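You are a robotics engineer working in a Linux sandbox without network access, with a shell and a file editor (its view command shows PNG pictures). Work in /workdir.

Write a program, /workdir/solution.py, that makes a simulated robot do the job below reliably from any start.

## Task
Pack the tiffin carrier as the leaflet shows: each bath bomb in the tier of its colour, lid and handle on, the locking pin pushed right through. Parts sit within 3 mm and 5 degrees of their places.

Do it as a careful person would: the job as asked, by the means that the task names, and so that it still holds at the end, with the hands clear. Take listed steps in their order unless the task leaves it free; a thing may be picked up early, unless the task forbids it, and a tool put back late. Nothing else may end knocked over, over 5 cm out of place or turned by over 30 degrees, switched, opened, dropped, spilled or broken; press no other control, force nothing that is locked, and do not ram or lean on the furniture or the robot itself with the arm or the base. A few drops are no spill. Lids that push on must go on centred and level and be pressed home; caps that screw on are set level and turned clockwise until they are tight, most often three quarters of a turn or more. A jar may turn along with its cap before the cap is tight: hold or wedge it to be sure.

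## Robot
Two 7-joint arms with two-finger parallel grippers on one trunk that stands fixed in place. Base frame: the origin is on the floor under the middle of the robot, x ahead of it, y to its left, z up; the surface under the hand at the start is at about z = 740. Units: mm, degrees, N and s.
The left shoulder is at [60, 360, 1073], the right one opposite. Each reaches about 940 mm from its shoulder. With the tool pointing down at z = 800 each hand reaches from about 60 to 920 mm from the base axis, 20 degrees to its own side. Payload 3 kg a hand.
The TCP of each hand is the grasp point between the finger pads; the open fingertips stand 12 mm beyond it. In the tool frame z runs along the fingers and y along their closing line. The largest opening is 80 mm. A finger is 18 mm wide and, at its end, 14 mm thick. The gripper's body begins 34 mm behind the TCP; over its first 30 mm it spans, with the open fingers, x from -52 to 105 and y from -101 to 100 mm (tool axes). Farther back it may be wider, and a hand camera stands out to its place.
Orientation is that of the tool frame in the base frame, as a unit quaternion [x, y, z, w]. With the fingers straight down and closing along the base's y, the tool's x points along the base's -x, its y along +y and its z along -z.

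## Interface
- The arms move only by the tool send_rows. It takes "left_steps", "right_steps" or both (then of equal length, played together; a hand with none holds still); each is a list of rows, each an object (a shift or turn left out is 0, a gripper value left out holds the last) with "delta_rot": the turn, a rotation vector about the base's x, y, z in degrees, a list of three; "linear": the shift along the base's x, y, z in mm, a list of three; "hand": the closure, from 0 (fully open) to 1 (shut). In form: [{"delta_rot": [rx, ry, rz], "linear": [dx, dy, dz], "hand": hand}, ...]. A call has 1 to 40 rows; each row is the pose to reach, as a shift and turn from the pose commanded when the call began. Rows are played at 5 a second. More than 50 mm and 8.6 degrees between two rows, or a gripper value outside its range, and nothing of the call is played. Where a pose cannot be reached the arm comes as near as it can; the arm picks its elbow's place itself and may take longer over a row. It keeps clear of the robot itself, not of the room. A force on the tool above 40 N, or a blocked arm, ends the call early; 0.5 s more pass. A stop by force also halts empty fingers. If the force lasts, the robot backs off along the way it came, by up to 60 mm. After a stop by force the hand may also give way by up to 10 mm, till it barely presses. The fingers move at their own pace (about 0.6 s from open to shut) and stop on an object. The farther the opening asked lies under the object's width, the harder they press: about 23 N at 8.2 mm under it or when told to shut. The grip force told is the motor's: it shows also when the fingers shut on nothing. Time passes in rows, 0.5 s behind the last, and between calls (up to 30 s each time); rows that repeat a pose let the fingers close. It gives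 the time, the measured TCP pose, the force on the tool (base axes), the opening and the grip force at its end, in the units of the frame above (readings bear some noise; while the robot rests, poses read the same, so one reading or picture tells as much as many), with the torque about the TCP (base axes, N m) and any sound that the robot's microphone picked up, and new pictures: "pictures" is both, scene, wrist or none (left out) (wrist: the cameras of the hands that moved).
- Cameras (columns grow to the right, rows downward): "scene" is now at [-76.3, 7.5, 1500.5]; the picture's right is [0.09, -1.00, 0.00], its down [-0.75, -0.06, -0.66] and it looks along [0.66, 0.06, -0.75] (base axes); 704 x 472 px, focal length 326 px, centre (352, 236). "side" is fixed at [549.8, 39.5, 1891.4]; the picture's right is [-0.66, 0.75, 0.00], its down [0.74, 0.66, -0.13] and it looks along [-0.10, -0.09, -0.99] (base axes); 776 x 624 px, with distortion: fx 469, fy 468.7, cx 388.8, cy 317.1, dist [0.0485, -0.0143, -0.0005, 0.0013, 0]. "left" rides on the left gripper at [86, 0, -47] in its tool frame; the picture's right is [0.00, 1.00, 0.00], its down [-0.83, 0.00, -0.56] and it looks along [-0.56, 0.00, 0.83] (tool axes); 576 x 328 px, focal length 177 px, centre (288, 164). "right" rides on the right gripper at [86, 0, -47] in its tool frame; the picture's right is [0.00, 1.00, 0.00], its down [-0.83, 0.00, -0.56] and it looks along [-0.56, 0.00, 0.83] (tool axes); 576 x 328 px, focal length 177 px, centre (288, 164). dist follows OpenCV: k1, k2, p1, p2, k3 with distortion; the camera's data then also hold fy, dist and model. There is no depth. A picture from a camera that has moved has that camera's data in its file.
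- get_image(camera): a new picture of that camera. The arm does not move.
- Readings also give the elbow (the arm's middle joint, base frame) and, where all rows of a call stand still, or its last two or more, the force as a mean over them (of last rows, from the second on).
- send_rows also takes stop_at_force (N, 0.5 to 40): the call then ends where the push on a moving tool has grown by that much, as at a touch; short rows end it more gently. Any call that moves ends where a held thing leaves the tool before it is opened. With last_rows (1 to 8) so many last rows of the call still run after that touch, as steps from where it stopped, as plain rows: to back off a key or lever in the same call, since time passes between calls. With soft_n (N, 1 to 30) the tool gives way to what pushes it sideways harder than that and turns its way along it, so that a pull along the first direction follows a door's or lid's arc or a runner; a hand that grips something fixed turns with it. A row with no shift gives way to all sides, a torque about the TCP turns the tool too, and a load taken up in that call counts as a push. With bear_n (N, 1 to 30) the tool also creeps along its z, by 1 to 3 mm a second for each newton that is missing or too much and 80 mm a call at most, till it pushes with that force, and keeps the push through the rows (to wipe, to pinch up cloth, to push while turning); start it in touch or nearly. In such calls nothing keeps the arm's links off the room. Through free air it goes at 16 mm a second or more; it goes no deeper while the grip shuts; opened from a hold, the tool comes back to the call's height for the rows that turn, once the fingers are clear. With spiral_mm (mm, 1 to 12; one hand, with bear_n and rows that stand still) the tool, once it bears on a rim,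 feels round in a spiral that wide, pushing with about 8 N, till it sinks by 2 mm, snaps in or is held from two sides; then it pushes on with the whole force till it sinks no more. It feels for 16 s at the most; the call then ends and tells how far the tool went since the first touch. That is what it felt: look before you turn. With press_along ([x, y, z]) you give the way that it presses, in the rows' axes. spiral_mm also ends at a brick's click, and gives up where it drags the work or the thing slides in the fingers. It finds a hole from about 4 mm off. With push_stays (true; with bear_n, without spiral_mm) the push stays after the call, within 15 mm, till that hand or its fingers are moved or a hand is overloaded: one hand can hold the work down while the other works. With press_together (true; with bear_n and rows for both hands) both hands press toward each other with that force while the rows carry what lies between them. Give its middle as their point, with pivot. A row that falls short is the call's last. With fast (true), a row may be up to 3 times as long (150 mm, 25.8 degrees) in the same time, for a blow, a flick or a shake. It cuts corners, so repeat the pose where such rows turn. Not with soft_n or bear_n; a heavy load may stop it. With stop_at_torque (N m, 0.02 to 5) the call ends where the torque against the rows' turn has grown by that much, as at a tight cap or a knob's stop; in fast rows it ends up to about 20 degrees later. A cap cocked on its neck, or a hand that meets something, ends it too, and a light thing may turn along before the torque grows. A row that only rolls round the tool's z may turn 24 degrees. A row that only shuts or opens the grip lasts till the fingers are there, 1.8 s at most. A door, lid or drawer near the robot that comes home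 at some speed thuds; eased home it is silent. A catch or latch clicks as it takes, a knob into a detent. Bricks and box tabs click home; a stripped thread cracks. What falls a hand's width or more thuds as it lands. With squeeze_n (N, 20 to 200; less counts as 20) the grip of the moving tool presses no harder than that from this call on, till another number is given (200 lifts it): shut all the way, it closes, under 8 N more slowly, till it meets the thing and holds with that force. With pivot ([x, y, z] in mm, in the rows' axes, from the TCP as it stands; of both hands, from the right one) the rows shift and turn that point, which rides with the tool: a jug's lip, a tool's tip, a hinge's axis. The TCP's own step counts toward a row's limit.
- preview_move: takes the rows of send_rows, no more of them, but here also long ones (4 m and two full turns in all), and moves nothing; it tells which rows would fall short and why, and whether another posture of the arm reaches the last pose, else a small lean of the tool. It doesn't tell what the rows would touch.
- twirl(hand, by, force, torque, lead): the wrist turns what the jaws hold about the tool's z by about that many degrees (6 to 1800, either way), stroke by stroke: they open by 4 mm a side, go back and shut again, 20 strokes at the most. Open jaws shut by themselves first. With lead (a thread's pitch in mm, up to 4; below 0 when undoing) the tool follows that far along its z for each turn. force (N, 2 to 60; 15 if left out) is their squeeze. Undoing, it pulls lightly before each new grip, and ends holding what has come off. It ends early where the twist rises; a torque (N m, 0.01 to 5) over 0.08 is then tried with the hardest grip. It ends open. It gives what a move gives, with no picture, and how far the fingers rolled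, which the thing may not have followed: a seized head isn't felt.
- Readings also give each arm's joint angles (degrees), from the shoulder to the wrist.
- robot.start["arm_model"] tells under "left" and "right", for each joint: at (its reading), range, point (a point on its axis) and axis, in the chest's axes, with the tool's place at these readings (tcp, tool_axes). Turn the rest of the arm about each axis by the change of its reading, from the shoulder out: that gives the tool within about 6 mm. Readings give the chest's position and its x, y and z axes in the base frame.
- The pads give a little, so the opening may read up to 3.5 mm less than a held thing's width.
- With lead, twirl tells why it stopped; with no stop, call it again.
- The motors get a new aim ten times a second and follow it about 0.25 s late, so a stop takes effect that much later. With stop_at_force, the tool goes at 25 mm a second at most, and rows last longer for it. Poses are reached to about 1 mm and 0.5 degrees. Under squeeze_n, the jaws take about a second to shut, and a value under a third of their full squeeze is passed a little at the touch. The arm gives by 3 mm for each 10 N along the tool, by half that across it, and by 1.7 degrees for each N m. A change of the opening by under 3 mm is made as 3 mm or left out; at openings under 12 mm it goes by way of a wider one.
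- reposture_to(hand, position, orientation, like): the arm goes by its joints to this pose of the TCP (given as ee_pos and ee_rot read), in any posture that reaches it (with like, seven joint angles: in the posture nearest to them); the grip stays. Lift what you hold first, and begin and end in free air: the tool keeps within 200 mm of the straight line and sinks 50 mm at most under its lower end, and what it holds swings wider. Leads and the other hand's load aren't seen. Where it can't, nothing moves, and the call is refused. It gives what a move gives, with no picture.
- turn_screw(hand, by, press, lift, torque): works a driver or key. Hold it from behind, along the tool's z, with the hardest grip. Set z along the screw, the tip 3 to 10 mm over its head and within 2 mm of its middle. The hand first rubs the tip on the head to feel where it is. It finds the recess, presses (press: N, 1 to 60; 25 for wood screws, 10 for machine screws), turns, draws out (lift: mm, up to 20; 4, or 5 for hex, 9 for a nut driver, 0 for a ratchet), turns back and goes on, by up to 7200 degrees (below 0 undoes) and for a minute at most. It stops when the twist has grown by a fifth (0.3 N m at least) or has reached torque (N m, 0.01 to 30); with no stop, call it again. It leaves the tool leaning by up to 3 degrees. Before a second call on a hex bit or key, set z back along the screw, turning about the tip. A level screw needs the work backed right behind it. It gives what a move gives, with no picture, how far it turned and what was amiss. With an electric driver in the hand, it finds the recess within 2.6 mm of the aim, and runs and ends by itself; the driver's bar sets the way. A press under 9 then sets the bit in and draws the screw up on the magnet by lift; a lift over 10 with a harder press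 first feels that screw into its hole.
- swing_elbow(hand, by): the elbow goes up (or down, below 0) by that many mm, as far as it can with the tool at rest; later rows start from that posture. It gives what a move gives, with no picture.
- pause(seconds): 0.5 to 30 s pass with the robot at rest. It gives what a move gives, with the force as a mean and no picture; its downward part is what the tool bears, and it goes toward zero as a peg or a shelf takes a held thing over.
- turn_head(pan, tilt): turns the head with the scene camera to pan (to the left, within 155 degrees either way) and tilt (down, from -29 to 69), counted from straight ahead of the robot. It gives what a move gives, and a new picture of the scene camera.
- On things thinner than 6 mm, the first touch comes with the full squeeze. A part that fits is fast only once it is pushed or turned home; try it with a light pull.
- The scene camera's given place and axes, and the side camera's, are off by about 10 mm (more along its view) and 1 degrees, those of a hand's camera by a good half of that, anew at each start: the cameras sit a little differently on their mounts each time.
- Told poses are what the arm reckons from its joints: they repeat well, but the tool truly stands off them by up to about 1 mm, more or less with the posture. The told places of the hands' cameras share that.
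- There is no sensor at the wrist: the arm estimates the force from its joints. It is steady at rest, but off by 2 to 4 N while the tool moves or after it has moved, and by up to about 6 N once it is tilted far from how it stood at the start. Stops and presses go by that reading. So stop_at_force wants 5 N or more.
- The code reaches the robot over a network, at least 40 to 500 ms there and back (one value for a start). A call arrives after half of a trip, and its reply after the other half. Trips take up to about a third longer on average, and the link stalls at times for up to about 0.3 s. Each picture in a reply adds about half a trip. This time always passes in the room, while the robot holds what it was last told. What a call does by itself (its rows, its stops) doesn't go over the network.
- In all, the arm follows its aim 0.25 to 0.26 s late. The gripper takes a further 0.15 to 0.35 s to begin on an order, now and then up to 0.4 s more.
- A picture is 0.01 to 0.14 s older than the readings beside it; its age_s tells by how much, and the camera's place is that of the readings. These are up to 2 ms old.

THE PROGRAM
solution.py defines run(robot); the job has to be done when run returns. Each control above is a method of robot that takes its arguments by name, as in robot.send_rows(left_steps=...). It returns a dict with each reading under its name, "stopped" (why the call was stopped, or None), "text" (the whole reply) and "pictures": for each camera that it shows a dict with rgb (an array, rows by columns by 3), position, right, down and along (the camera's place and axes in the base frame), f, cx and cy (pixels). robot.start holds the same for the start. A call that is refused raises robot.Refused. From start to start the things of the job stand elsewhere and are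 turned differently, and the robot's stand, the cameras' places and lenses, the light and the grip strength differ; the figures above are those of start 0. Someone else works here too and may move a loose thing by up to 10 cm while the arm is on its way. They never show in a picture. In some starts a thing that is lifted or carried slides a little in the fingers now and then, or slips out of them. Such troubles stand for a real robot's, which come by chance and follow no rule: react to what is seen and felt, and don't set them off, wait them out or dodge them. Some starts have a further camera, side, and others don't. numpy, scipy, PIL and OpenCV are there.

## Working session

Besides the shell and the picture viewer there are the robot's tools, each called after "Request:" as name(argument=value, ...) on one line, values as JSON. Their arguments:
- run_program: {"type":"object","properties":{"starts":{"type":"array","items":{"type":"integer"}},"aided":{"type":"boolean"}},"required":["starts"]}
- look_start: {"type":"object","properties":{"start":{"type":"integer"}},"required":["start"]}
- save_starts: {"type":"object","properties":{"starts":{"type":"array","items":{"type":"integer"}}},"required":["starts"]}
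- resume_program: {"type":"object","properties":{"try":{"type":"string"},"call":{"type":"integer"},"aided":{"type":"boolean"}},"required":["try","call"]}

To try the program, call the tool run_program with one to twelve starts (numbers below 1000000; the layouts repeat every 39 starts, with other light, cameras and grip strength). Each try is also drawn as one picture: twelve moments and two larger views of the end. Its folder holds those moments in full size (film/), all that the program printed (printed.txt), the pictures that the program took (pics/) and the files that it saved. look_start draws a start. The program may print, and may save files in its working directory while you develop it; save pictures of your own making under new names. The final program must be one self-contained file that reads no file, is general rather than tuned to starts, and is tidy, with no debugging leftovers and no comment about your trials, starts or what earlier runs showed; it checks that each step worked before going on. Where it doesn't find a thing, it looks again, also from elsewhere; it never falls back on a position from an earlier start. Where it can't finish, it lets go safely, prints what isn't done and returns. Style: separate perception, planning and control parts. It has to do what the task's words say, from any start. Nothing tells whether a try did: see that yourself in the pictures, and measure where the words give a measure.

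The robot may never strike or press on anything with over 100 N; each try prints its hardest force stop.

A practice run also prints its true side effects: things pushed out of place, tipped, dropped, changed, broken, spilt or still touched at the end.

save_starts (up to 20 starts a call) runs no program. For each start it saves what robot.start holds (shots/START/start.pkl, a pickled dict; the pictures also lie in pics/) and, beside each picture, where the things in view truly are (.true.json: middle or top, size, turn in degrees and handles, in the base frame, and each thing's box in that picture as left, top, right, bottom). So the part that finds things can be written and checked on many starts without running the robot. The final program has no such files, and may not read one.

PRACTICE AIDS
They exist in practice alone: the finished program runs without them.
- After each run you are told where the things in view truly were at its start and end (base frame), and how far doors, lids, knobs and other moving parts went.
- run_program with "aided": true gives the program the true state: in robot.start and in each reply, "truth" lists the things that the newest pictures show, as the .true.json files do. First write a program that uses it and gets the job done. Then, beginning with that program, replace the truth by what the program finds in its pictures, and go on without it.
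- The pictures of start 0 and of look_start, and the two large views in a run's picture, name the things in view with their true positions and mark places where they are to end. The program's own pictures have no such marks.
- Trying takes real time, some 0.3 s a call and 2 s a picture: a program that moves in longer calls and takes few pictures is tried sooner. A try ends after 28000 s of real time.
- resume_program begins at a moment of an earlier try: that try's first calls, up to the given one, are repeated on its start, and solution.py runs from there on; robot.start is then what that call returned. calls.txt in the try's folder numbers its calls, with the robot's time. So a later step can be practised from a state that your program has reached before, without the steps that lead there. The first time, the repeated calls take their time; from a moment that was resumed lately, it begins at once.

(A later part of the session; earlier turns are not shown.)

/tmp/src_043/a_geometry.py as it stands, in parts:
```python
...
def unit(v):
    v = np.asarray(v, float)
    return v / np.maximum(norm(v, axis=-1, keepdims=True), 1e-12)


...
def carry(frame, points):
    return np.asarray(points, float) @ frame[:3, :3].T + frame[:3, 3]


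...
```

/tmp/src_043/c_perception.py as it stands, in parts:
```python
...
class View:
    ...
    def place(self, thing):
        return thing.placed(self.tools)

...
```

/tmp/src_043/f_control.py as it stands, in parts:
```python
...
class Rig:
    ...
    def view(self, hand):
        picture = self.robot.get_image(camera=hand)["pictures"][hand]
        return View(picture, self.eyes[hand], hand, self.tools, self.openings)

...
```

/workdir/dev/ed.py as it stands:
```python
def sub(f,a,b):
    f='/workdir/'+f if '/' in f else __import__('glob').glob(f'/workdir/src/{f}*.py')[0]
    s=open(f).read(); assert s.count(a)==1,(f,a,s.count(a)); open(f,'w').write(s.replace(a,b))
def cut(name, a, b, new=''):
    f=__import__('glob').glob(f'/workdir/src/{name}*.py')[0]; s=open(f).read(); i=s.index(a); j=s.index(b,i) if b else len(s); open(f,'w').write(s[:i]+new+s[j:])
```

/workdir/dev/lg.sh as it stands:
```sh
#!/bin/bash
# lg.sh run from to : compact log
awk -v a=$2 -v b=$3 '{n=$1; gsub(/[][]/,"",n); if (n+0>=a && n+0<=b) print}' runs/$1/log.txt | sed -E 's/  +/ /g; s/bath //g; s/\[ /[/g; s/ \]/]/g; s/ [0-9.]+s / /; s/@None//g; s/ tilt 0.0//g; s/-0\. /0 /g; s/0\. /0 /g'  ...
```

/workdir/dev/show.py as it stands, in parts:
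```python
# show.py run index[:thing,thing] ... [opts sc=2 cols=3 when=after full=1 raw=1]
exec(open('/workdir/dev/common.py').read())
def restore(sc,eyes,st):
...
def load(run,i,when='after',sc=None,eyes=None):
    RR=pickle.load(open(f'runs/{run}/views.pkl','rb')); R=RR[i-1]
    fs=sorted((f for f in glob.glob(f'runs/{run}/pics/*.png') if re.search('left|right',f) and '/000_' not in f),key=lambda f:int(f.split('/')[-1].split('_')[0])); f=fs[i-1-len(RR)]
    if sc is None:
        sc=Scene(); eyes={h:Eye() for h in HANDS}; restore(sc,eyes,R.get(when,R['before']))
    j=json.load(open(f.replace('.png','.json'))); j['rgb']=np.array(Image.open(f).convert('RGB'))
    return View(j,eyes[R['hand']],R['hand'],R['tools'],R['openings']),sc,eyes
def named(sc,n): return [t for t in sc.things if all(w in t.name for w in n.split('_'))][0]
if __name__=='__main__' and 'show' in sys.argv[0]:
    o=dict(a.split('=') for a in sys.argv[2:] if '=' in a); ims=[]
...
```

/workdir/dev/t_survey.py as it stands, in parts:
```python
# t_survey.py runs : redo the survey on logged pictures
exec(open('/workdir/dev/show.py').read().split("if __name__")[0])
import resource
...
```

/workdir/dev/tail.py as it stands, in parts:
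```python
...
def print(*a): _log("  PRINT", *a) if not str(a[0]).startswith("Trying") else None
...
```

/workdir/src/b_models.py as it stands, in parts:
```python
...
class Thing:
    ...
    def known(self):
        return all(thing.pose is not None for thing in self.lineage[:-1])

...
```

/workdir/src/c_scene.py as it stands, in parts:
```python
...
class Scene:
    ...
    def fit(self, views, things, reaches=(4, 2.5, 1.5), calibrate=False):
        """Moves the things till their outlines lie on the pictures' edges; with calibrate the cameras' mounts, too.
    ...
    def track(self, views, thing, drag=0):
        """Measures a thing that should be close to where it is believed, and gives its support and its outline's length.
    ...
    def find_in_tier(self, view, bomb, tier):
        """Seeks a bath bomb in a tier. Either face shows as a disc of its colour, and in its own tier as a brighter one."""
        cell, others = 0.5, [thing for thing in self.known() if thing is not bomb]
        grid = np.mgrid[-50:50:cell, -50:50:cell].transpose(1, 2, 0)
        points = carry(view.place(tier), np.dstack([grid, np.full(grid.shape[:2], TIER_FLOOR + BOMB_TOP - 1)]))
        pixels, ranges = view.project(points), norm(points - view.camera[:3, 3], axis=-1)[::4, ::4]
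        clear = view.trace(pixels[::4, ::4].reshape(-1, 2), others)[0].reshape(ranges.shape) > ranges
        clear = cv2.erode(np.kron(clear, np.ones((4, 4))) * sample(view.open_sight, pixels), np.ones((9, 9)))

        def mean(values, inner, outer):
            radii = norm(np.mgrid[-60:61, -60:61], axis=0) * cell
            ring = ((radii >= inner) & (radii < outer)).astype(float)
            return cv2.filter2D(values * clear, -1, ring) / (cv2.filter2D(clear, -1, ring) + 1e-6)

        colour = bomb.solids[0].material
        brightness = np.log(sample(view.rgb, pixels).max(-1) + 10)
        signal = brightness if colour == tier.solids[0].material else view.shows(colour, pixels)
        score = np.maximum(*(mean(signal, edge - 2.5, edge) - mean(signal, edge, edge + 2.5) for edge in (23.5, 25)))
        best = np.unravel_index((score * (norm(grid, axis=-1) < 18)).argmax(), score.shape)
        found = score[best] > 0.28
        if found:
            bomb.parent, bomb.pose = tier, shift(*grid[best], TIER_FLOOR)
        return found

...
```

```bash
cd /workdir; cat > dev/t_bomb2.py <<'EOF'
import sys,glob,pickle,re,numpy as np
np.set_printoptions(precision=1,suppress=True,linewidth=250)
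for a in sys.argv[1:]:
    d,c=a.split(':'); V=pickle.load(open(f'runs/{d}/views.pkl','rb')); print(a); n=0
    for v in V:
        T=v['truth']; b,t=T.get(c+' bath bomb'),T.get(c+' tier'); st=v['before']['things']
        if st[c+' bath bomb'][0]!=c+' tier' or not(b and t): continue
        par=st[c+' tier'][0]; n+=par=='frame'
        if n>2: break
        tool=v['tools'][v['hand']]; e=np.subtract(b['centre'],t['centre']); r=tool[:2,3]-t['centre'][:2]; r/=np.linalg.norm(r)
        print('  ',v['index'],v['calls'],par.ljust(5),'z',t['centre'][2],'tilt',t['tilt'],'e',e,'toward grip %.1f side %.1f'%(e[:2]@r,e[0]*r[1]-e[1]*r[0]),'dyaw',round((b['yaw']-t['yaw'])%360),'tip over tier mid %.1f'%(tool[2,3]-12-t['centre'][2]))
EOF
python dev/t_bomb2.py 043_start80:blue 043_start82:yellow 043_start78:blue 042_start98:yellow 042_start116:yellow
```

```text
043_start80:blue
   84 278 None  z 759.0 tilt 0 e [ 0.  1. -1.] toward grip -0.9 side 0.4 dyaw 23 tip over tier mid 58.3
   85 288 None  z 759.0 tilt 0 e [ 0.  1. -1.] toward grip 0.2 side -1.0 dyaw 23 tip over tier mid 67.8
   86 290 None  z 759.0 tilt 0 e [ 0.  1. -1.] toward grip 0.2 side -1.0 dyaw 23 tip over tier mid 43.0
   87 294 left  z 793.0 tilt 1 e [-1.  0. -1.] toward grip -1.0 side -0.2 dyaw 23 tip over tier mid 14.6
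   88 301 left  z 962.0 tilt 1 e [ 0.  1. -1.] toward grip -0.1 side -1.0 dyaw 23 tip over tier mid 13.3
   89 303 left  z 930.0 tilt 0 e [ 0.  0. -1.] toward grip 0.0 side -0.0 dyaw 23 tip over tier mid 12.9
   90 305 left  z 914.0 tilt 0 e [ 0.  1. -1.] toward grip -0.1 side -1.0 dyaw 23 tip over tier mid 13.5
   91 307 left  z 867.0 tilt 0 e [ 0.  0. -1.] toward grip 0.0 side -0.0 dyaw 23 tip over tier mid 13.4
   92 310 frame z 867.0 tilt 0 e [ 2.  0. -1.] toward grip 2.0 side -0.2 dyaw 23 tip over tier mid 67.8
   93 311 frame z 867.0 tilt 0 e [ 2.  0. -1.] toward grip 2.0 side -0.2 dyaw 23 tip over tier mid 67.8
043_start82:yellow
   42 146 None  z 759.0 tilt 0 e [ 0.  1. -1.] toward grip 0.4 side 0.9 dyaw 179 tip over tier mid 58.0
   43 153 None  z 759.0 tilt 0 e [ 0.  1. -1.] toward grip -0.2 side 1.0 dyaw 179 tip over tier mid 67.7
   44 155 None  z 759.0 tilt 0 e [ 0.  1. -1.] toward grip -0.3 side 1.0 dyaw 179 tip over tier mid 42.7
   45 159 right z 793.0 tilt 1 e [ 0.  1. -1.] toward grip -0.3 side 1.0 dyaw 179 tip over tier mid 13.8
   46 164 right z 961.0 tilt 1 e [ 0.  1. -1.] toward grip -0.2 side 1.0 dyaw 179 tip over tier mid 14.3
   47 166 right z 931.0 tilt 1 e [ 0.  1. -1.] toward grip -0.2 side 1.0 dyaw 180 tip over tier mid 13.6
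   48 168 right z 930.0 tilt 0 e [ 0.  1. -1.] toward grip -0.2 side 1.0 dyaw 179 tip over tier mid 13.0
   49 170 right z 915.0 tilt 0 e [ 0.  1. -1.] toward grip -0.2 side 1.0 dyaw 179 tip over tier mid 13.2
   50 172 right z 799.0 tilt 0 e [ 0.  1. -1.] toward grip -0.2 side 1.0 dyaw 179 tip over tier mid 13.2
   51 175 frame z 799.0 tilt 0 e [-3.  1. -1.] toward grip 2.8 side 1.5 dyaw 179 tip over tier mid 67.2
   52 176 frame z 799.0 tilt 0 e [-3.  1. -1.] toward grip 2.8 side 1.5 dyaw 179 tip over tier mid 67.2
043_start78:blue
   75 241 None  z 759.0 tilt 0 e [ 1.  1. -1.] toward grip -0.7 side -1.2 dyaw 56 tip over tier mid 59.2
   76 245 None  z 759.0 tilt 0 e [ 1.  1. -1.] toward grip -0.2 side -1.4 dyaw 56 tip over tier mid 67.6
   77 247 None  z 759.0 tilt 0 e [ 1.  1. -1.] toward grip -0.2 side -1.4 dyaw 56 tip over tier mid 42.1
   78 251 left  z 793.0 tilt 1 e [ 0.  2. -1.] toward grip -1.6 side -1.2 dyaw 56 tip over tier mid 13.2
   79 256 left  z 961.0 tilt 1 e [-1.  1. -1.] toward grip -1.1 side -0.9 dyaw 57 tip over tier mid 12.7
   80 258 left  z 962.0 tilt 1 e [-1.  1. -1.] toward grip -1.1 side -0.9 dyaw 57 tip over tier mid 13.1
   81 260 left  z 962.0 tilt 1 e [-1.  1. -1.] toward grip -1.0 side -1.0 dyaw 57 tip over tier mid 12.8
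   82 262 left  z 930.0 tilt 1 e [-1.  1. -1.] toward grip -1.0 side -1.0 dyaw 57 tip over tier mid 13.2
   83 264 left  z 915.0 tilt 1 e [-2.  1. -1.] toward grip -2.1 side -0.9 dyaw 57 tip over tier mid 13.8
   84 266 left  z 868.0 tilt 1 e [-1.  2. -2.] toward grip -1.1 side -2.0 dyaw 57 tip over tier mid 12.1
   85 269 frame z 867.0 tilt 0 e [-2.  2. -1.] toward grip -2.1 side -1.9 dyaw 57 tip over tier mid 68.1
   86 270 frame z 867.0 tilt 0 e [-2.  2. -1.] toward grip -2.1 side -1.9 dyaw 57 tip over tier mid 68.1
042_start98:yellow
   43 153 None  z 759.0 tilt 0 e [ 1.  0. -1.] toward grip -0.6 side -0.8 dyaw 120 tip over tier mid 58.7
   44 158 None  z 759.0 tilt 0 e [ 1.  0. -1.] toward grip 0.5 side -0.9 dyaw 120 tip over tier mid 67.6
   45 160 None  z 759.0 tilt 0 e [ 1.  0. -1.] toward grip 0.5 side -0.9 dyaw 120 tip over tier mid 42.7
   46 164 right z 793.0 tilt 1 e [ 2.  0. -1.] toward grip 1.0 side -1.7 dyaw 120 tip over tier mid 13.6
   47 168 right z 962.0 tilt 2 e [ 1.  2. -1.] toward grip 1.1 side -2.0 dyaw 120 tip over tier mid 13.8
   48 170 right z 930.0 tilt 1 e [ 1.  2. -1.] toward grip 1.0 side -2.0 dyaw 120 tip over tier mid 13.6
   49 172 right z 915.0 tilt 1 e [ 1.  2. -1.] toward grip 1.1 side -2.0 dyaw 120 tip over tier mid 13.6
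   50 174 right z 799.0 tilt 0 e [ 1.  2. -1.] toward grip 1.1 side -2.0 dyaw 121 tip over tier mid 13.2
   51 177 frame z 799.0 tilt 0 e [ 1.  2. -1.] toward grip 1.0 side -2.0 dyaw 121 tip over tier mid 68.2
   52 178 frame z 799.0 tilt 0 e [ 1.  2. -1.] toward grip 1.0 side -2.0 dyaw 121 tip over tier mid 68.2
042_start116:yellow
   44 147 None  z 759.0 tilt 0 e [-1.  0. -1.] toward grip -0.9 side -0.4 dyaw 229 tip over tier mid 58.6
   45 156 None  z 759.0 tilt 0 e [-1.  0. -1.] toward grip -1.0 side -0.1 dyaw 229 tip over tier mid 67.2
   46 158 None  z 759.0 tilt 0 e [-1.  0. -1.] toward grip -1.0 side -0.1 dyaw 229 tip over tier mid 41.8
   47 162 right z 794.0 tilt 1 e [-2.  0. -1.] toward grip -2.0 side -0.3 dyaw 229 tip over tier mid 11.3
   48 166 right z 960.0 tilt 2 e [ 0. -1. -1.] toward grip -1.0 side -0.1 dyaw 229 tip over tier mid 13.4
   49 168 right z 962.0 tilt 1 e [ 0. -1. -1.] toward grip -1.0 side -0.1 dyaw 229 tip over tier mid 12.2
   50 170 right z 930.0 tilt 1 e [ 0. -2. -1.] toward grip -2.0 side -0.2 dyaw 229 tip over tier mid 12.4
   51 172 right z 932.0 tilt 2 e [ 0. -1. -1.] toward grip -1.0 side -0.2 dyaw 229 tip over tier mid 12.6
   52 174 right z 917.0 tilt 1 e [ 1. -2. -1.] toward grip -2.1 side 0.7 dyaw 229 tip over tier mid 12.7
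   53 176 right z 801.0 tilt 1 e [ 0. -2. -1.] toward grip -2.0 side -0.3 dyaw 229 tip over tier mid 12.6
   54 179 frame z 799.0 tilt 0 e [ 0. -1. -1.] toward grip -1.0 side -0.1 dyaw 228 tip over tier mid 69.6
   55 180 frame z 799.0 tilt 0 e [ 0. -1. -1.] toward grip -1.0 side -0.1 dyaw 228 tip over tier mid 69.6
```

```bash
cd /workdir; dev/lg.sh 043_start80 305 311 'route\|cpu\|elbow' 170; dev/lg.sh 043_start82 170 176 'route\|cpu\|elbow' 170; cat > dev/t_bomb3.py <<'EOF'
import sys,glob,pickle,re,numpy as np
rows=[]
for d in sorted(sum((glob.glob(f'runs/{r}_*') for r in sys.argv[1:]),[])):
  try: V=pickle.load(open(f'{d}/views.pkl','rb'))
  except Exception: continue
  L=open(d+'/log.txt').read().splitlines()
  for c in ('green','yellow','pink','blue'):
    for k in range(3,len(V)):
        a,b=V[k-1],V[k]
        if a['before']['things'][c+' tier'][0] in('left','right') and b['before']['things'][c+' tier'][0]=='frame':
            try: e=[np.subtract(v['truth'][c+' bath bomb']['centre'],v['truth'][c+' tier']['centre'])[:2] for v in V[k-3:k+1]]
            except KeyError: continue
            tool=a['tools'][a['hand']]; t=a['truth'][c+' tier']['centre']; r=tool[:2,3]-t[:2]; r/=np.linalg.norm(r)
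            g=[l for l in L if l.startswith(f"[{a['calls']+1}]") and 'grip' in l]; s=[l for l in L if l.startswith(f"[{a['calls']-1}]") and 'slide' in l]
            rows.append((round((e[-1]-np.mean(e[:-1],0))@r,1),d[5:],c,round(tool[2,3]-12-t[2]+19,1),re.sub(' +',' ',g[0][6:]) if g else '',re.sub(' +',' ',s[0][6:]) if s else ''))
rows.sort(); print(len(rows),np.histogram([r[0] for r in rows],np.arange(-3.5,4))[0])
for r in rows[:5]+rows[-14:]: print(*r)
EOF
python dev/t_bomb3.py 037 042 043
```

```text
[305] pic [90] blue tier@left slip [-0.2 -0.1 1.9 -0.9 -0.1 0.5] sup 0.56/113 ERR [-0.1 0.2 -0.2] 0.4
[305] at [0 0.3 154.8] ERR [0 -0.8 -0.2] 0.8
[306] slide True miss [-0.6 -0.3 -1. -0.1 -0.2 0.1] F [-0.7 1.3 1.]
[307] pic [91] blue tier@left slip [-0.5 -0.3 1.8 -1.1 -0.4 0.3] sup 0.57/97 ERR [-0.1 -0.8 -0.4] 0.4
[307] at [-0.4 0.3 107.6] ERR [0 -0.5 -0.2] 0.1
[308] grip left 12.0 -> 12.2 0.1
[310] track [92] blue tier@frame [-0.4 -0.4 107.6] yaw 0.0 tilt 0.2 sup 0.75/107 ERR [-0.3 0.4 -0.4] 0.0
[311] in_tier 93 blue tier True [0 -2.5] ERR [-0.2 0.5 -1.]
[311] ADVANCE lid None []
[170] pic [49] yellow tier@right slip [-2.1 -0.5 1.6 -1. 0 2.3] sup 0.92/103 ERR [0.3 -0.3 -0.7] -0.9
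[170] at [-0.2 0.6 155.3] ERR [-0.3 0.4 -0.1] 0.3
[171] slide True miss [-0.6 -0.7 -0.5 0.1 0.1 0.] F [-0.4 0.9 2.7]
[172] pic [50] yellow tier@right slip [-1.4 -0.1 2.4 -0.3 -0.1 2.2] sup 0.75/80 ERR [0.5 -0.7 -1.] -0.8
[172] at [0.2 0.2 39.] ERR [0.5 0.6 -0.1] 0.1
[173] grip right 11.8 -> 11.8 0.1
[175] track [51] yellow tier@frame [-0.1 -0.3 39.2] yaw 179.9 tilt 0.6 sup 0.86/91 ERR [-0.6 -0.3 -0.8] -0.2
[176] in_tier 52 yellow tier True [1.5 2.] ERR [0.3 -0.5 -1.]
[176] ADVANCE pink bomb None []
122 [ 0  0 15 94 11  1  1]
-1.1 043_start80 yellow 32.0  grip right 12.4 -> 12.2 0.0  slide True miss [ 0.1 0.3 -0.5 0. -0.2 -0.4] F [0.6 0.9 0.1]
-0.9 042_start102 pink 31.2  grip left 12.2 -> 12.2 0.0  slide True miss [ 0.1 -0. -0.7 0.3 -0.1 -0.1] F [-0.5 0.1 -0.1]
-0.8 043_start115 pink 31.7  grip left 12.3 -> 12.1 0.1  slide True miss [ 0.5 -0.4 -0.3 0. -0.2 -0.3] F [-1.3 0.6 -0.8]
-0.7 037_start52 blue 31.6  grip right 12.1 -> 12.0 0.0  slide True miss [-0.4 0.1 -0.4 -0.1 -0.3 0.2] F [ 0.7 0.6 -1.3]
-0.7 037_start57 blue 32.0  grip left 12.1 -> 12.1 0.2  slide False miss [-0.2 -0.1 -1. 0. 0.1 -0.2] F [-1.2 0.6 0.2]
0.4 043_start115 green 31.9  grip left 12.3 -> 12.1 0.0  slide True miss [ 0.7 -0.1 -0.2 0. 0. 0. ] F [-0.8 0.8 -0.5]
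0.6 037_start62 yellow 31.2  grip left 12.0 -> 11.9 0.2  slide True miss [ 0.5 -0. -0.2 -0.1 0.2 -0.1] F [ 1.7 -0.8 1.2]
0.6 042_start115 blue 31.7  grip left 12.3 -> 12.3 0.0  slide True miss [-0.2 0.1 -0.4 -0.1 0. -0.1] F [-0.1 0.9 0.1]
0.6 042_start86 green 32.1  grip left 12.0 -> 12.2 0.1  slide True miss [ 0.1 0.4 -0.5 -0.4 -0.1 0.3] F [ 0.2 -0.4 -2.1]
0.7 037_start52 pink 31.9  grip left 12.1 -> 12.0 0.1  slide True miss [-0.1 0.5 -0.6 0.3 0.2 -0. ] F [ 0.5 -0.8 0.1]
0.7 037_start54 pink 31.5  grip right 12.0 -> 12.0 0.1  slide True miss [-0.1 -0.1 -0.2 0.1 0.3 0.2] F [ 0.9 -0.2 -0.8]
0.7 042_start116 yellow 31.6  grip right 12.0 -> 12.0 0.0  slide True miss [-0.3 0.3 -0.6 0.2 0.2 0.1] F [-1.4 -1.6 -0.3]
1.0 037_start50 green 31.4  grip left 12.2 -> 12.2 0.1  slide False miss [ 0.1 0.1 -1. -0.1 -0.3 -0.2] F [-1.5 1. -1. ]
1.0 037_start71 blue 31.6  grip left 11.9 -> 11.8 0.1  slide True miss [ 0.1 0.3 -0.6 -0.1 -0. -0.2] F [-1. -0.6 0.5]
1.0 042_start104 blue 34.3  grip left 11.7 -> 11.7 0.0  slide True miss [-0.4 -0.1 -0.9 0.2 0.2 0.1] F [ 1.9 -1.6 1.7]
1.0 042_start116 pink 31.9  grip left 12.0 -> 12.0 0.0  slide True miss [-0.1 -0.3 -0.8 0.1 -0. -0.1] F [-0.2 0.6 2.3]
1.2 042_start115 yellow 32.5  grip right 11.9 -> 11.9 0.0  slide True miss [ 0.3 0. -0.4 -0. 0.1 0.1] F [-0.2 -0.3 -2.4]
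2.0 043_start80 blue 32.4  grip left 12.0 -> 12.2 0.1  slide True miss [-0.6 -0.3 -1. -0.1 -0.2 0.1] F [-0.7 1.3 1. ]
3.0 043_start82 yellow 32.2  grip right 11.8 -> 11.8 0.1  slide True miss [-0.6 -0.7 -0.5 0.1 0.1 0. ] F [-0.4 0.9 2.7]
```

```bash
cd /workdir; cat > dev/t_bomb4.py <<'EOF'
exec(open('/workdir/dev/common.py').read()); exec(open('/workdir/dev/show.py').read().split("if __name__")[0].split('\n',2)[2])
E=[]
for d in sorted(sum((glob.glob(f'runs/{r}_*') for r in sys.argv[1:]),[])):
  try: V=pickle.load(open(f'{d}/views.pkl','rb'))
  except Exception: continue
  for m in re.finditer(r'in_tier (\d+) (\w+) tier True',open(d+'/log.txt').read()):
    i,c=int(m[1]),m[2]; R=V[i-1]
    if R['before']['things'][c+' tier'][0]!='frame': continue
    T=R['truth']
    if c+' bath bomb' not in T or 'frame' not in T: continue
    v,sc,_=load(d[5:],i,'before'); t,b=named(sc,c+'_tier'),named(sc,c+'_bomb'); sc.track([v],sc.frame)
    rel=lambda: (v.place(b)-v.place(t))[:2,3]
    sc.find_in_tier(v,b,t); a=rel(); sc.fit([v],[t],(2.5,1.5)); sc.find_in_tier(v,b,t); a2=rel(); a3=(v.place(b)-sc.frame.pose)[:2,3]
    tt=np.subtract(T[c+' bath bomb']['centre'],T[c+' tier']['centre'])[:2]; tf=np.subtract(T[c+' bath bomb']['centre'],T['frame']['centre'])[:2]
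    u=unit((v.camera-v.place(t))[:2,3]); Rm=np.array([u,(-u[1],u[0])])
    E.append([Rm@(a-tt),Rm@(a-tf),Rm@(a2-tt),Rm@(a3-tf),Rm@tt,Rm@tf])
E=np.array(E); print(len(E))
for n,e in zip(('nominal vs tier','nominal vs frame','fitted vs tier','fitted vs frame','true in tier','true in frame'),E.transpose(1,0,2)): print(n,'mean',e.mean(0),'sd',e.std(0),'max',norm(e,axis=1).max().round(1))
EOF
python dev/t_bomb4.py 042 043
```

```text
86
nominal vs tier mean [-0.06  0.06] sd [0.98 0.91] max 6.9
nominal vs frame mean [-0.53  0.17] sd [1.59 0.97] max 11.3
fitted vs tier mean [-0.04  0.16] sd [0.74 0.87] max 6.7
fitted vs frame mean [-0.92 -0.09] sd [1.02 0.95] max 8.5
true in tier mean [-0.14  0.3 ] sd [1.19 1.61] max 10.8
true in frame mean [0.33 0.19] sd [1.04 1.68] max 9.1
```

```bash
cd /workdir; cat >> dev/t_bomb4.py <<'EOF'
k=(norm(E,axis=2)<4.5).all(1); print(k.sum())
for n,e in zip(('nominal vs tier','nominal vs frame','fitted vs tier','fitted vs frame','true in tier','true in frame'),E[k].transpose(1,0,2)): print(n,'mean',e.mean(0),'sd',e.std(0),'max',norm(e,axis=1).max().round(1))
EOF
python dev/t_bomb4.py 037 042 043 | tail -7
```

```text
84
nominal vs tier mean [-0.16 -0.05] sd [0.74 0.55] max 2.1
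nominal vs frame mean [-0.75  0.07] sd [0.65 0.47] max 2.1
fitted vs tier mean [-0.13  0.05] sd [0.45 0.47] max 1.4
fitted vs frame mean [-0.81  0.03] sd [0.63 0.46] max 2.3
true in tier mean [-0.27  0.11] sd [0.71 0.93] max 3.2
true in frame mean [ 0.32 -0.01] sd [0.94 1.09] max 3.2
```

```bash
cd /workdir; cat > /tmp/e1.py <<'EOF'
exec(open('dev/ed.py').read())
sub('c_scene','''        cell, others = 0.5, [thing for thing in self.known() if thing is not bomb]
        grid = np.mgrid[-50:50:cell, -50:50:cell].transpose(1, 2, 0)
        points = carry(view.place(tier), np.dstack(''','''        cell, others, seat = 0.5, [thing for thing in self.known() if thing is not bomb], tier.pose
        if tier.parent is self.frame:  # it has some play on its seat, and the bath bomb's place counts from its rim
            self.fit([view], [tier], (2.5, 1.5))
        placed, tier.pose = view.place(tier), seat
        grid = np.mgrid[-50:50:cell, -50:50:cell].transpose(1, 2, 0)
        points = carry(placed, np.dstack(''')
EOF
python /tmp/e1.py; F='slide True\|route\|cpu\|elbow\|left \[\|reposture'; dev/lg.sh 043_start79 148 160 "$F" 170; echo; dev/lg.sh 043_start81 272 290 "$F" 170; echo; dev/lg.sh 043_start84 296 310 "$F" 210; grep -A14 "survey" runs/043_start84/log.txt | grep handle
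```

```text
[150] go right [624. 62. 988.] [0.7 0.3] [24 34 17 84 -11 65 -42] dq 17.0
[150] align [0 0 201.7]
[151] pic [47] frame [582.2 64.7 740.] yaw -95.9 sup 0.75/100 ERR [0.2 -0.3 -0.1] 0.1
[151] pic [47] yellow tier@right slip [-0.9 0.7 3. 1.7 -1.1 -0.1] sup 0.80/112 ERR [-1.4 1.5 -1.7] 0.5 T2
[153] pic [48] frame [581.9 64.7 740.] yaw -95.5 sup 0.74/96 ERR [-0.1 -0.3 -0.1] 0.5
[153] pic [48] yellow tier@right slip [-0.9 0.6 2.9 1.7 -1. -0.1] sup 0.80/110 ERR [-1.5 1.3 -2.4] -0.1 T1
[154] align [0 0 170.2]
[155] pic [49] frame [581.1 64. 740.] yaw -97.2 sup 0.65/97 ERR [-0.9 1. -1.1] -1.2 T1
[155] pic [49] yellow tier@right slip [-1.3 -0.8 1.2 -1.3 8.1 -0.1] sup 0.88/104 ERR [0.3 0.2 -0.5] 0.4 T11
[155] TROUBLE the yellow tier isn't over its place
[156] ADVANCE yellow tier right []
[160] go right [359. 59. 819.] [0.8 0.2] [50 20 4 136 -24 22 76] dq 12.0
[160] align [360 100 775.]

[273] pic [85] blue tier@left slip [-1.8 -0.1 2.1 -0.3 0.2 1.2] sup 0.72/154 ERR [0.6 -0.5 -1.5] -0.2 T1
[277] align [0 0 201.7]
[278] pic [86] frame [598.4 156.3 740.] yaw -101.3 sup 0.50/121 ERR [1.4 0.3 -0.1] 0.7
[278] pic [86] blue tier@left slip [-1.8 0.5 3.4 0.9 0.6 0.5] sup 0.54/151 ERR [-0.5 -0.1 -2.3] 0.5
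[279] align [0 0 170.2]
[280] FIND [87] frame 0.0 ERR [1.3 0.4 -0.1] 0.7
[280] pic [87] frame [598.3 156.4 740.] yaw -101.3 sup 0.43/138 ERR [1.3 0.4 -0.1] 0.7
[280] pic [87] blue tier@left slip [-0.9 0.3 2.9 0.5 -0.2 -0.1] sup 0.51/137 ERR [0.3 -0.1 -1.9] 1.2 T2
[282] FIND_IN_HAND blue tier False
[282] pic [88] blue tier@left slip [-0.7 0.1 3.3 0.6 -0.2 -0.4] sup 0.43/121 ERR [-0.6 -0.2 -1.8] 1.4 T2
[282] at [0.7 0.6 155.2] ERR [1. 0.3 -0.1] 0.9
[284] FIND_IN_HAND blue tier False
[284] pic [89] blue tier@left slip [-0.7 0.1 3.3 0.6 -0.2 -0.4] sup 0.31/67 ERR [0 -0.7 -2.1] 1.4 T1
[284] TROUBLE the blue tier can't be made out in the hand
[290] go right [675. 24. 1072.] [0.8 0.2] [17 36 10 71 25 78 -100] dq 3.0

[296] grip right 30.1 -> 29.9 0.0
[298] track [93] lid@frame [1.1 0.3 140.5] yaw 40.2 tilt 1.5 sup 0.87/89 ERR [-0.9 -0.5 -0.5]
[298] ADVANCE handle None []
[298] LOSE handle {'name': 'tiffin handle', 'centre': [788.0, -78.0, 753.0], 'size': [106.0, 21.0, 76.0], 'yaw': -62.0, 'tilt': 97, 'foot_top_z': [735.0, 771.0]}
[298] TROUBLE the handle can't be taken as it seems to lie
[298] ADVANCE handle None [handle]
[302] go right [708. -96. 892.] [0.6 0.2] [12 39 13 90 -10 52 28] dq 13.0
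[304] go right [764. -143. 892.] [0.3 0.1] [-3 49 28 77 -24 60 -71] dq 28.0
[305] FIND [94, 95] handle 0.7577092511013216 ERR [0.8 0 -4.2] -0.6 T97
[305] ADVANCE handle None []
[306] grip right 24 -> 24.1 0.0
[310] go right [797. -127. 812.] [0.6 0.3] [6 66 22 56 -23 64 -181] dq 23.0
   handle@None [756.1 -95.7 756.1] yaw 117.8 tilt 96.9 
   handle rest@None [708.2 -85.5 740. ] yaw 93.9 tilt 0.0 
```

```bash
cd /workdir; cat dev/t_hand.py; python dev/t_hand.py 043 | tail -30; python dev/show.py 043_start79 47:yellow_tier 48:yellow_tier sc=3 cols=2; cp dev/m0.png /tmp/a.png; python dev/show.py 043_start81 86:blue_tier 89:blue_tier sc=3 cols=2; python -c "
from PIL import Image
a,b=Image.open('/tmp/a.png'),Image.open('dev/m0.png'); W=Image.new('RGB',(max(a.width,b.width),a.height+b.height)); W.paste(a,(0,0)); W.paste(b,(0,a.height)); W.save('dev/m0.png')"
```

```text
# t_hand.py runs : re-fit the logged pictures of tiers in the hand; error against truth in tool axes
exec(open('/workdir/dev/show.py').read().split("if __name__")[0])
if os.environ.get('PATCH'): exec(open(os.environ['PATCH']).read())
res={}
for d in sorted(sum((glob.glob(f'runs/{r}*/views.pkl') for r in sys.argv[1:]),[])):
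    run=d.split('/')[1]; RR=pickle.load(open(d,'rb')); n=Counter()
    for R in RR:
        held=[k for k,(p,_) in R['before']['things'].items() if p in HANDS]
        if not held or 'tier' not in held[0] or R['before']['things'][held[0]][0]!=R['hand'] or held[0] not in R['truth']: continue
        n[held[0]]+=1
        if n[held[0]]>3: continue
        v,sc,eyes=load(run,R['index'],'before'); t=sc.held(); x=R['truth'][t.name]
        t.pose=t.gripped=inv(R['before']['grasp'][0]); share,length=sc.track([v],t); P=v.place(t)
        e=(carry(P,t.middle)-x['centre'])@v.tools[v.hand][:3,:3]; e[1]*=np.sign(t.pose[1,3])
        res.setdefault(t.name,{}).setdefault(run,[]).append(np.r_[e,wrap(bearing(P[:,0])-x['yaw'],180),angle_between(P[:3,2],Z)-x['tilt'],share])
for k,runs in res.items():
    M=np.array([np.mean(o,0) for o in runs.values()]); A=np.vstack(list(runs.values()))
    print(k,len(M),'mean',M.mean(0),'rms',np.sqrt((A[:,:5]**2).mean(0)))
    for (run,o),m in zip(runs.items(),M):
        if norm(m[:2])>1.7 or abs(m[2])>2: print('     ',run,m)
green tier 10 mean [-0.4   0.2   0.66  0.05  0.08  0.84] rms [0.69 0.46 0.8  0.33 0.51]
yellow tier 10 mean [-0.1   0.25  0.9   0.22 -0.18  0.83] rms [0.84 0.51 1.   0.63 0.49]
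pink tier 10 mean [-0.29 -0.13  0.65 -0.09 -0.09  0.76] rms [0.52 0.41 0.79 0.34 0.36]
blue tier 9 mean [-0.27  0.03  0.84 -0.07 -0.03  0.71] rms [0.65 0.44 1.01 0.36 0.48]
```

View /workdir/dev/m0.png

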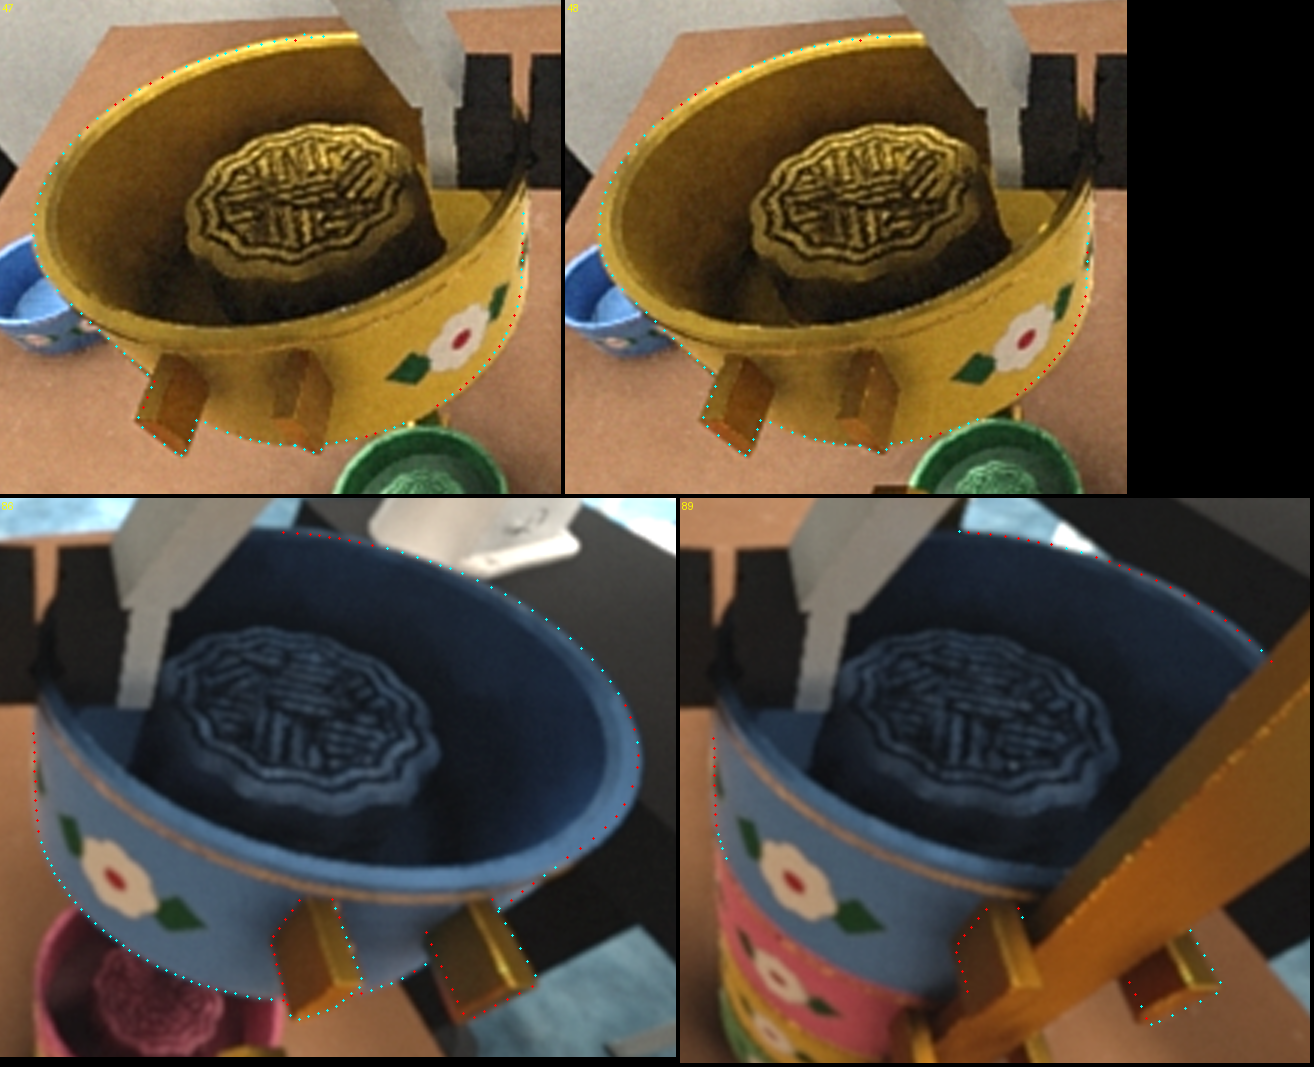

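```bash
cd /workdir; ls; ls src dev; wc -l src/*.py
```

```text
dev
pics
runs
shots
solution.py
src
start0
dev:
a.png
b.png
ba0.py
build.py
cal0.pkl
chroma.py
colstat.py
common.py
dimfit.py
e1.py
e2.py
e3.py
e4.py
e5.py
e6.py
e7.py
e8.py
ed.py
found0.pkl
found11.pkl
found16.pkl
found18.pkl
found19.pkl
found24.pkl
found27.pkl
found3.pkl
found34.pkl
found37.pkl
found4.pkl
found6.pkl
lg.sh
lib0.py
lib1.py
list.py
m0.png
m1.png
models_dev.py
mont.py
p0.txt
p1.txt
rv.py
show.py
t2.py
t_arm.py
t_bomb.py
t_bomb2.py
t_bomb3.py
t_bomb4.py
t_cal.py
t_fall.py
t_find.py
t_fit.py
t_hand.py
t_leaf.py
t_leaf2.py
t_null.py
t_off.py
t_ov.py
t_over.py
t_over2.py
t_pin.py
t_pin2.py
t_pin3.py
t_plan.py
t_r2.py
t_reach.py
t_reach2.py
t_rel.py
t_route.py
t_slip.py
t_stick.py
t_survey.py
t_tip.py
t_w.py
t_why.py
t_why2.py
t_yaw.py
tail.py
x1.py
x2.py
x3.py
x4.py

src:
a_geometry.py
b_models.py
c_perception.py
c_scene.py
d_kinematics.py
e_planning.py
f_control.py
g_job.py
   188 src/a_geometry.py
   219 src/b_models.py
   196 src/c_perception.py
   389 src/c_scene.py
    81 src/d_kinematics.py
   391 src/e_planning.py
    98 src/f_control.py
   404 src/g_job.py
  1966 total
```

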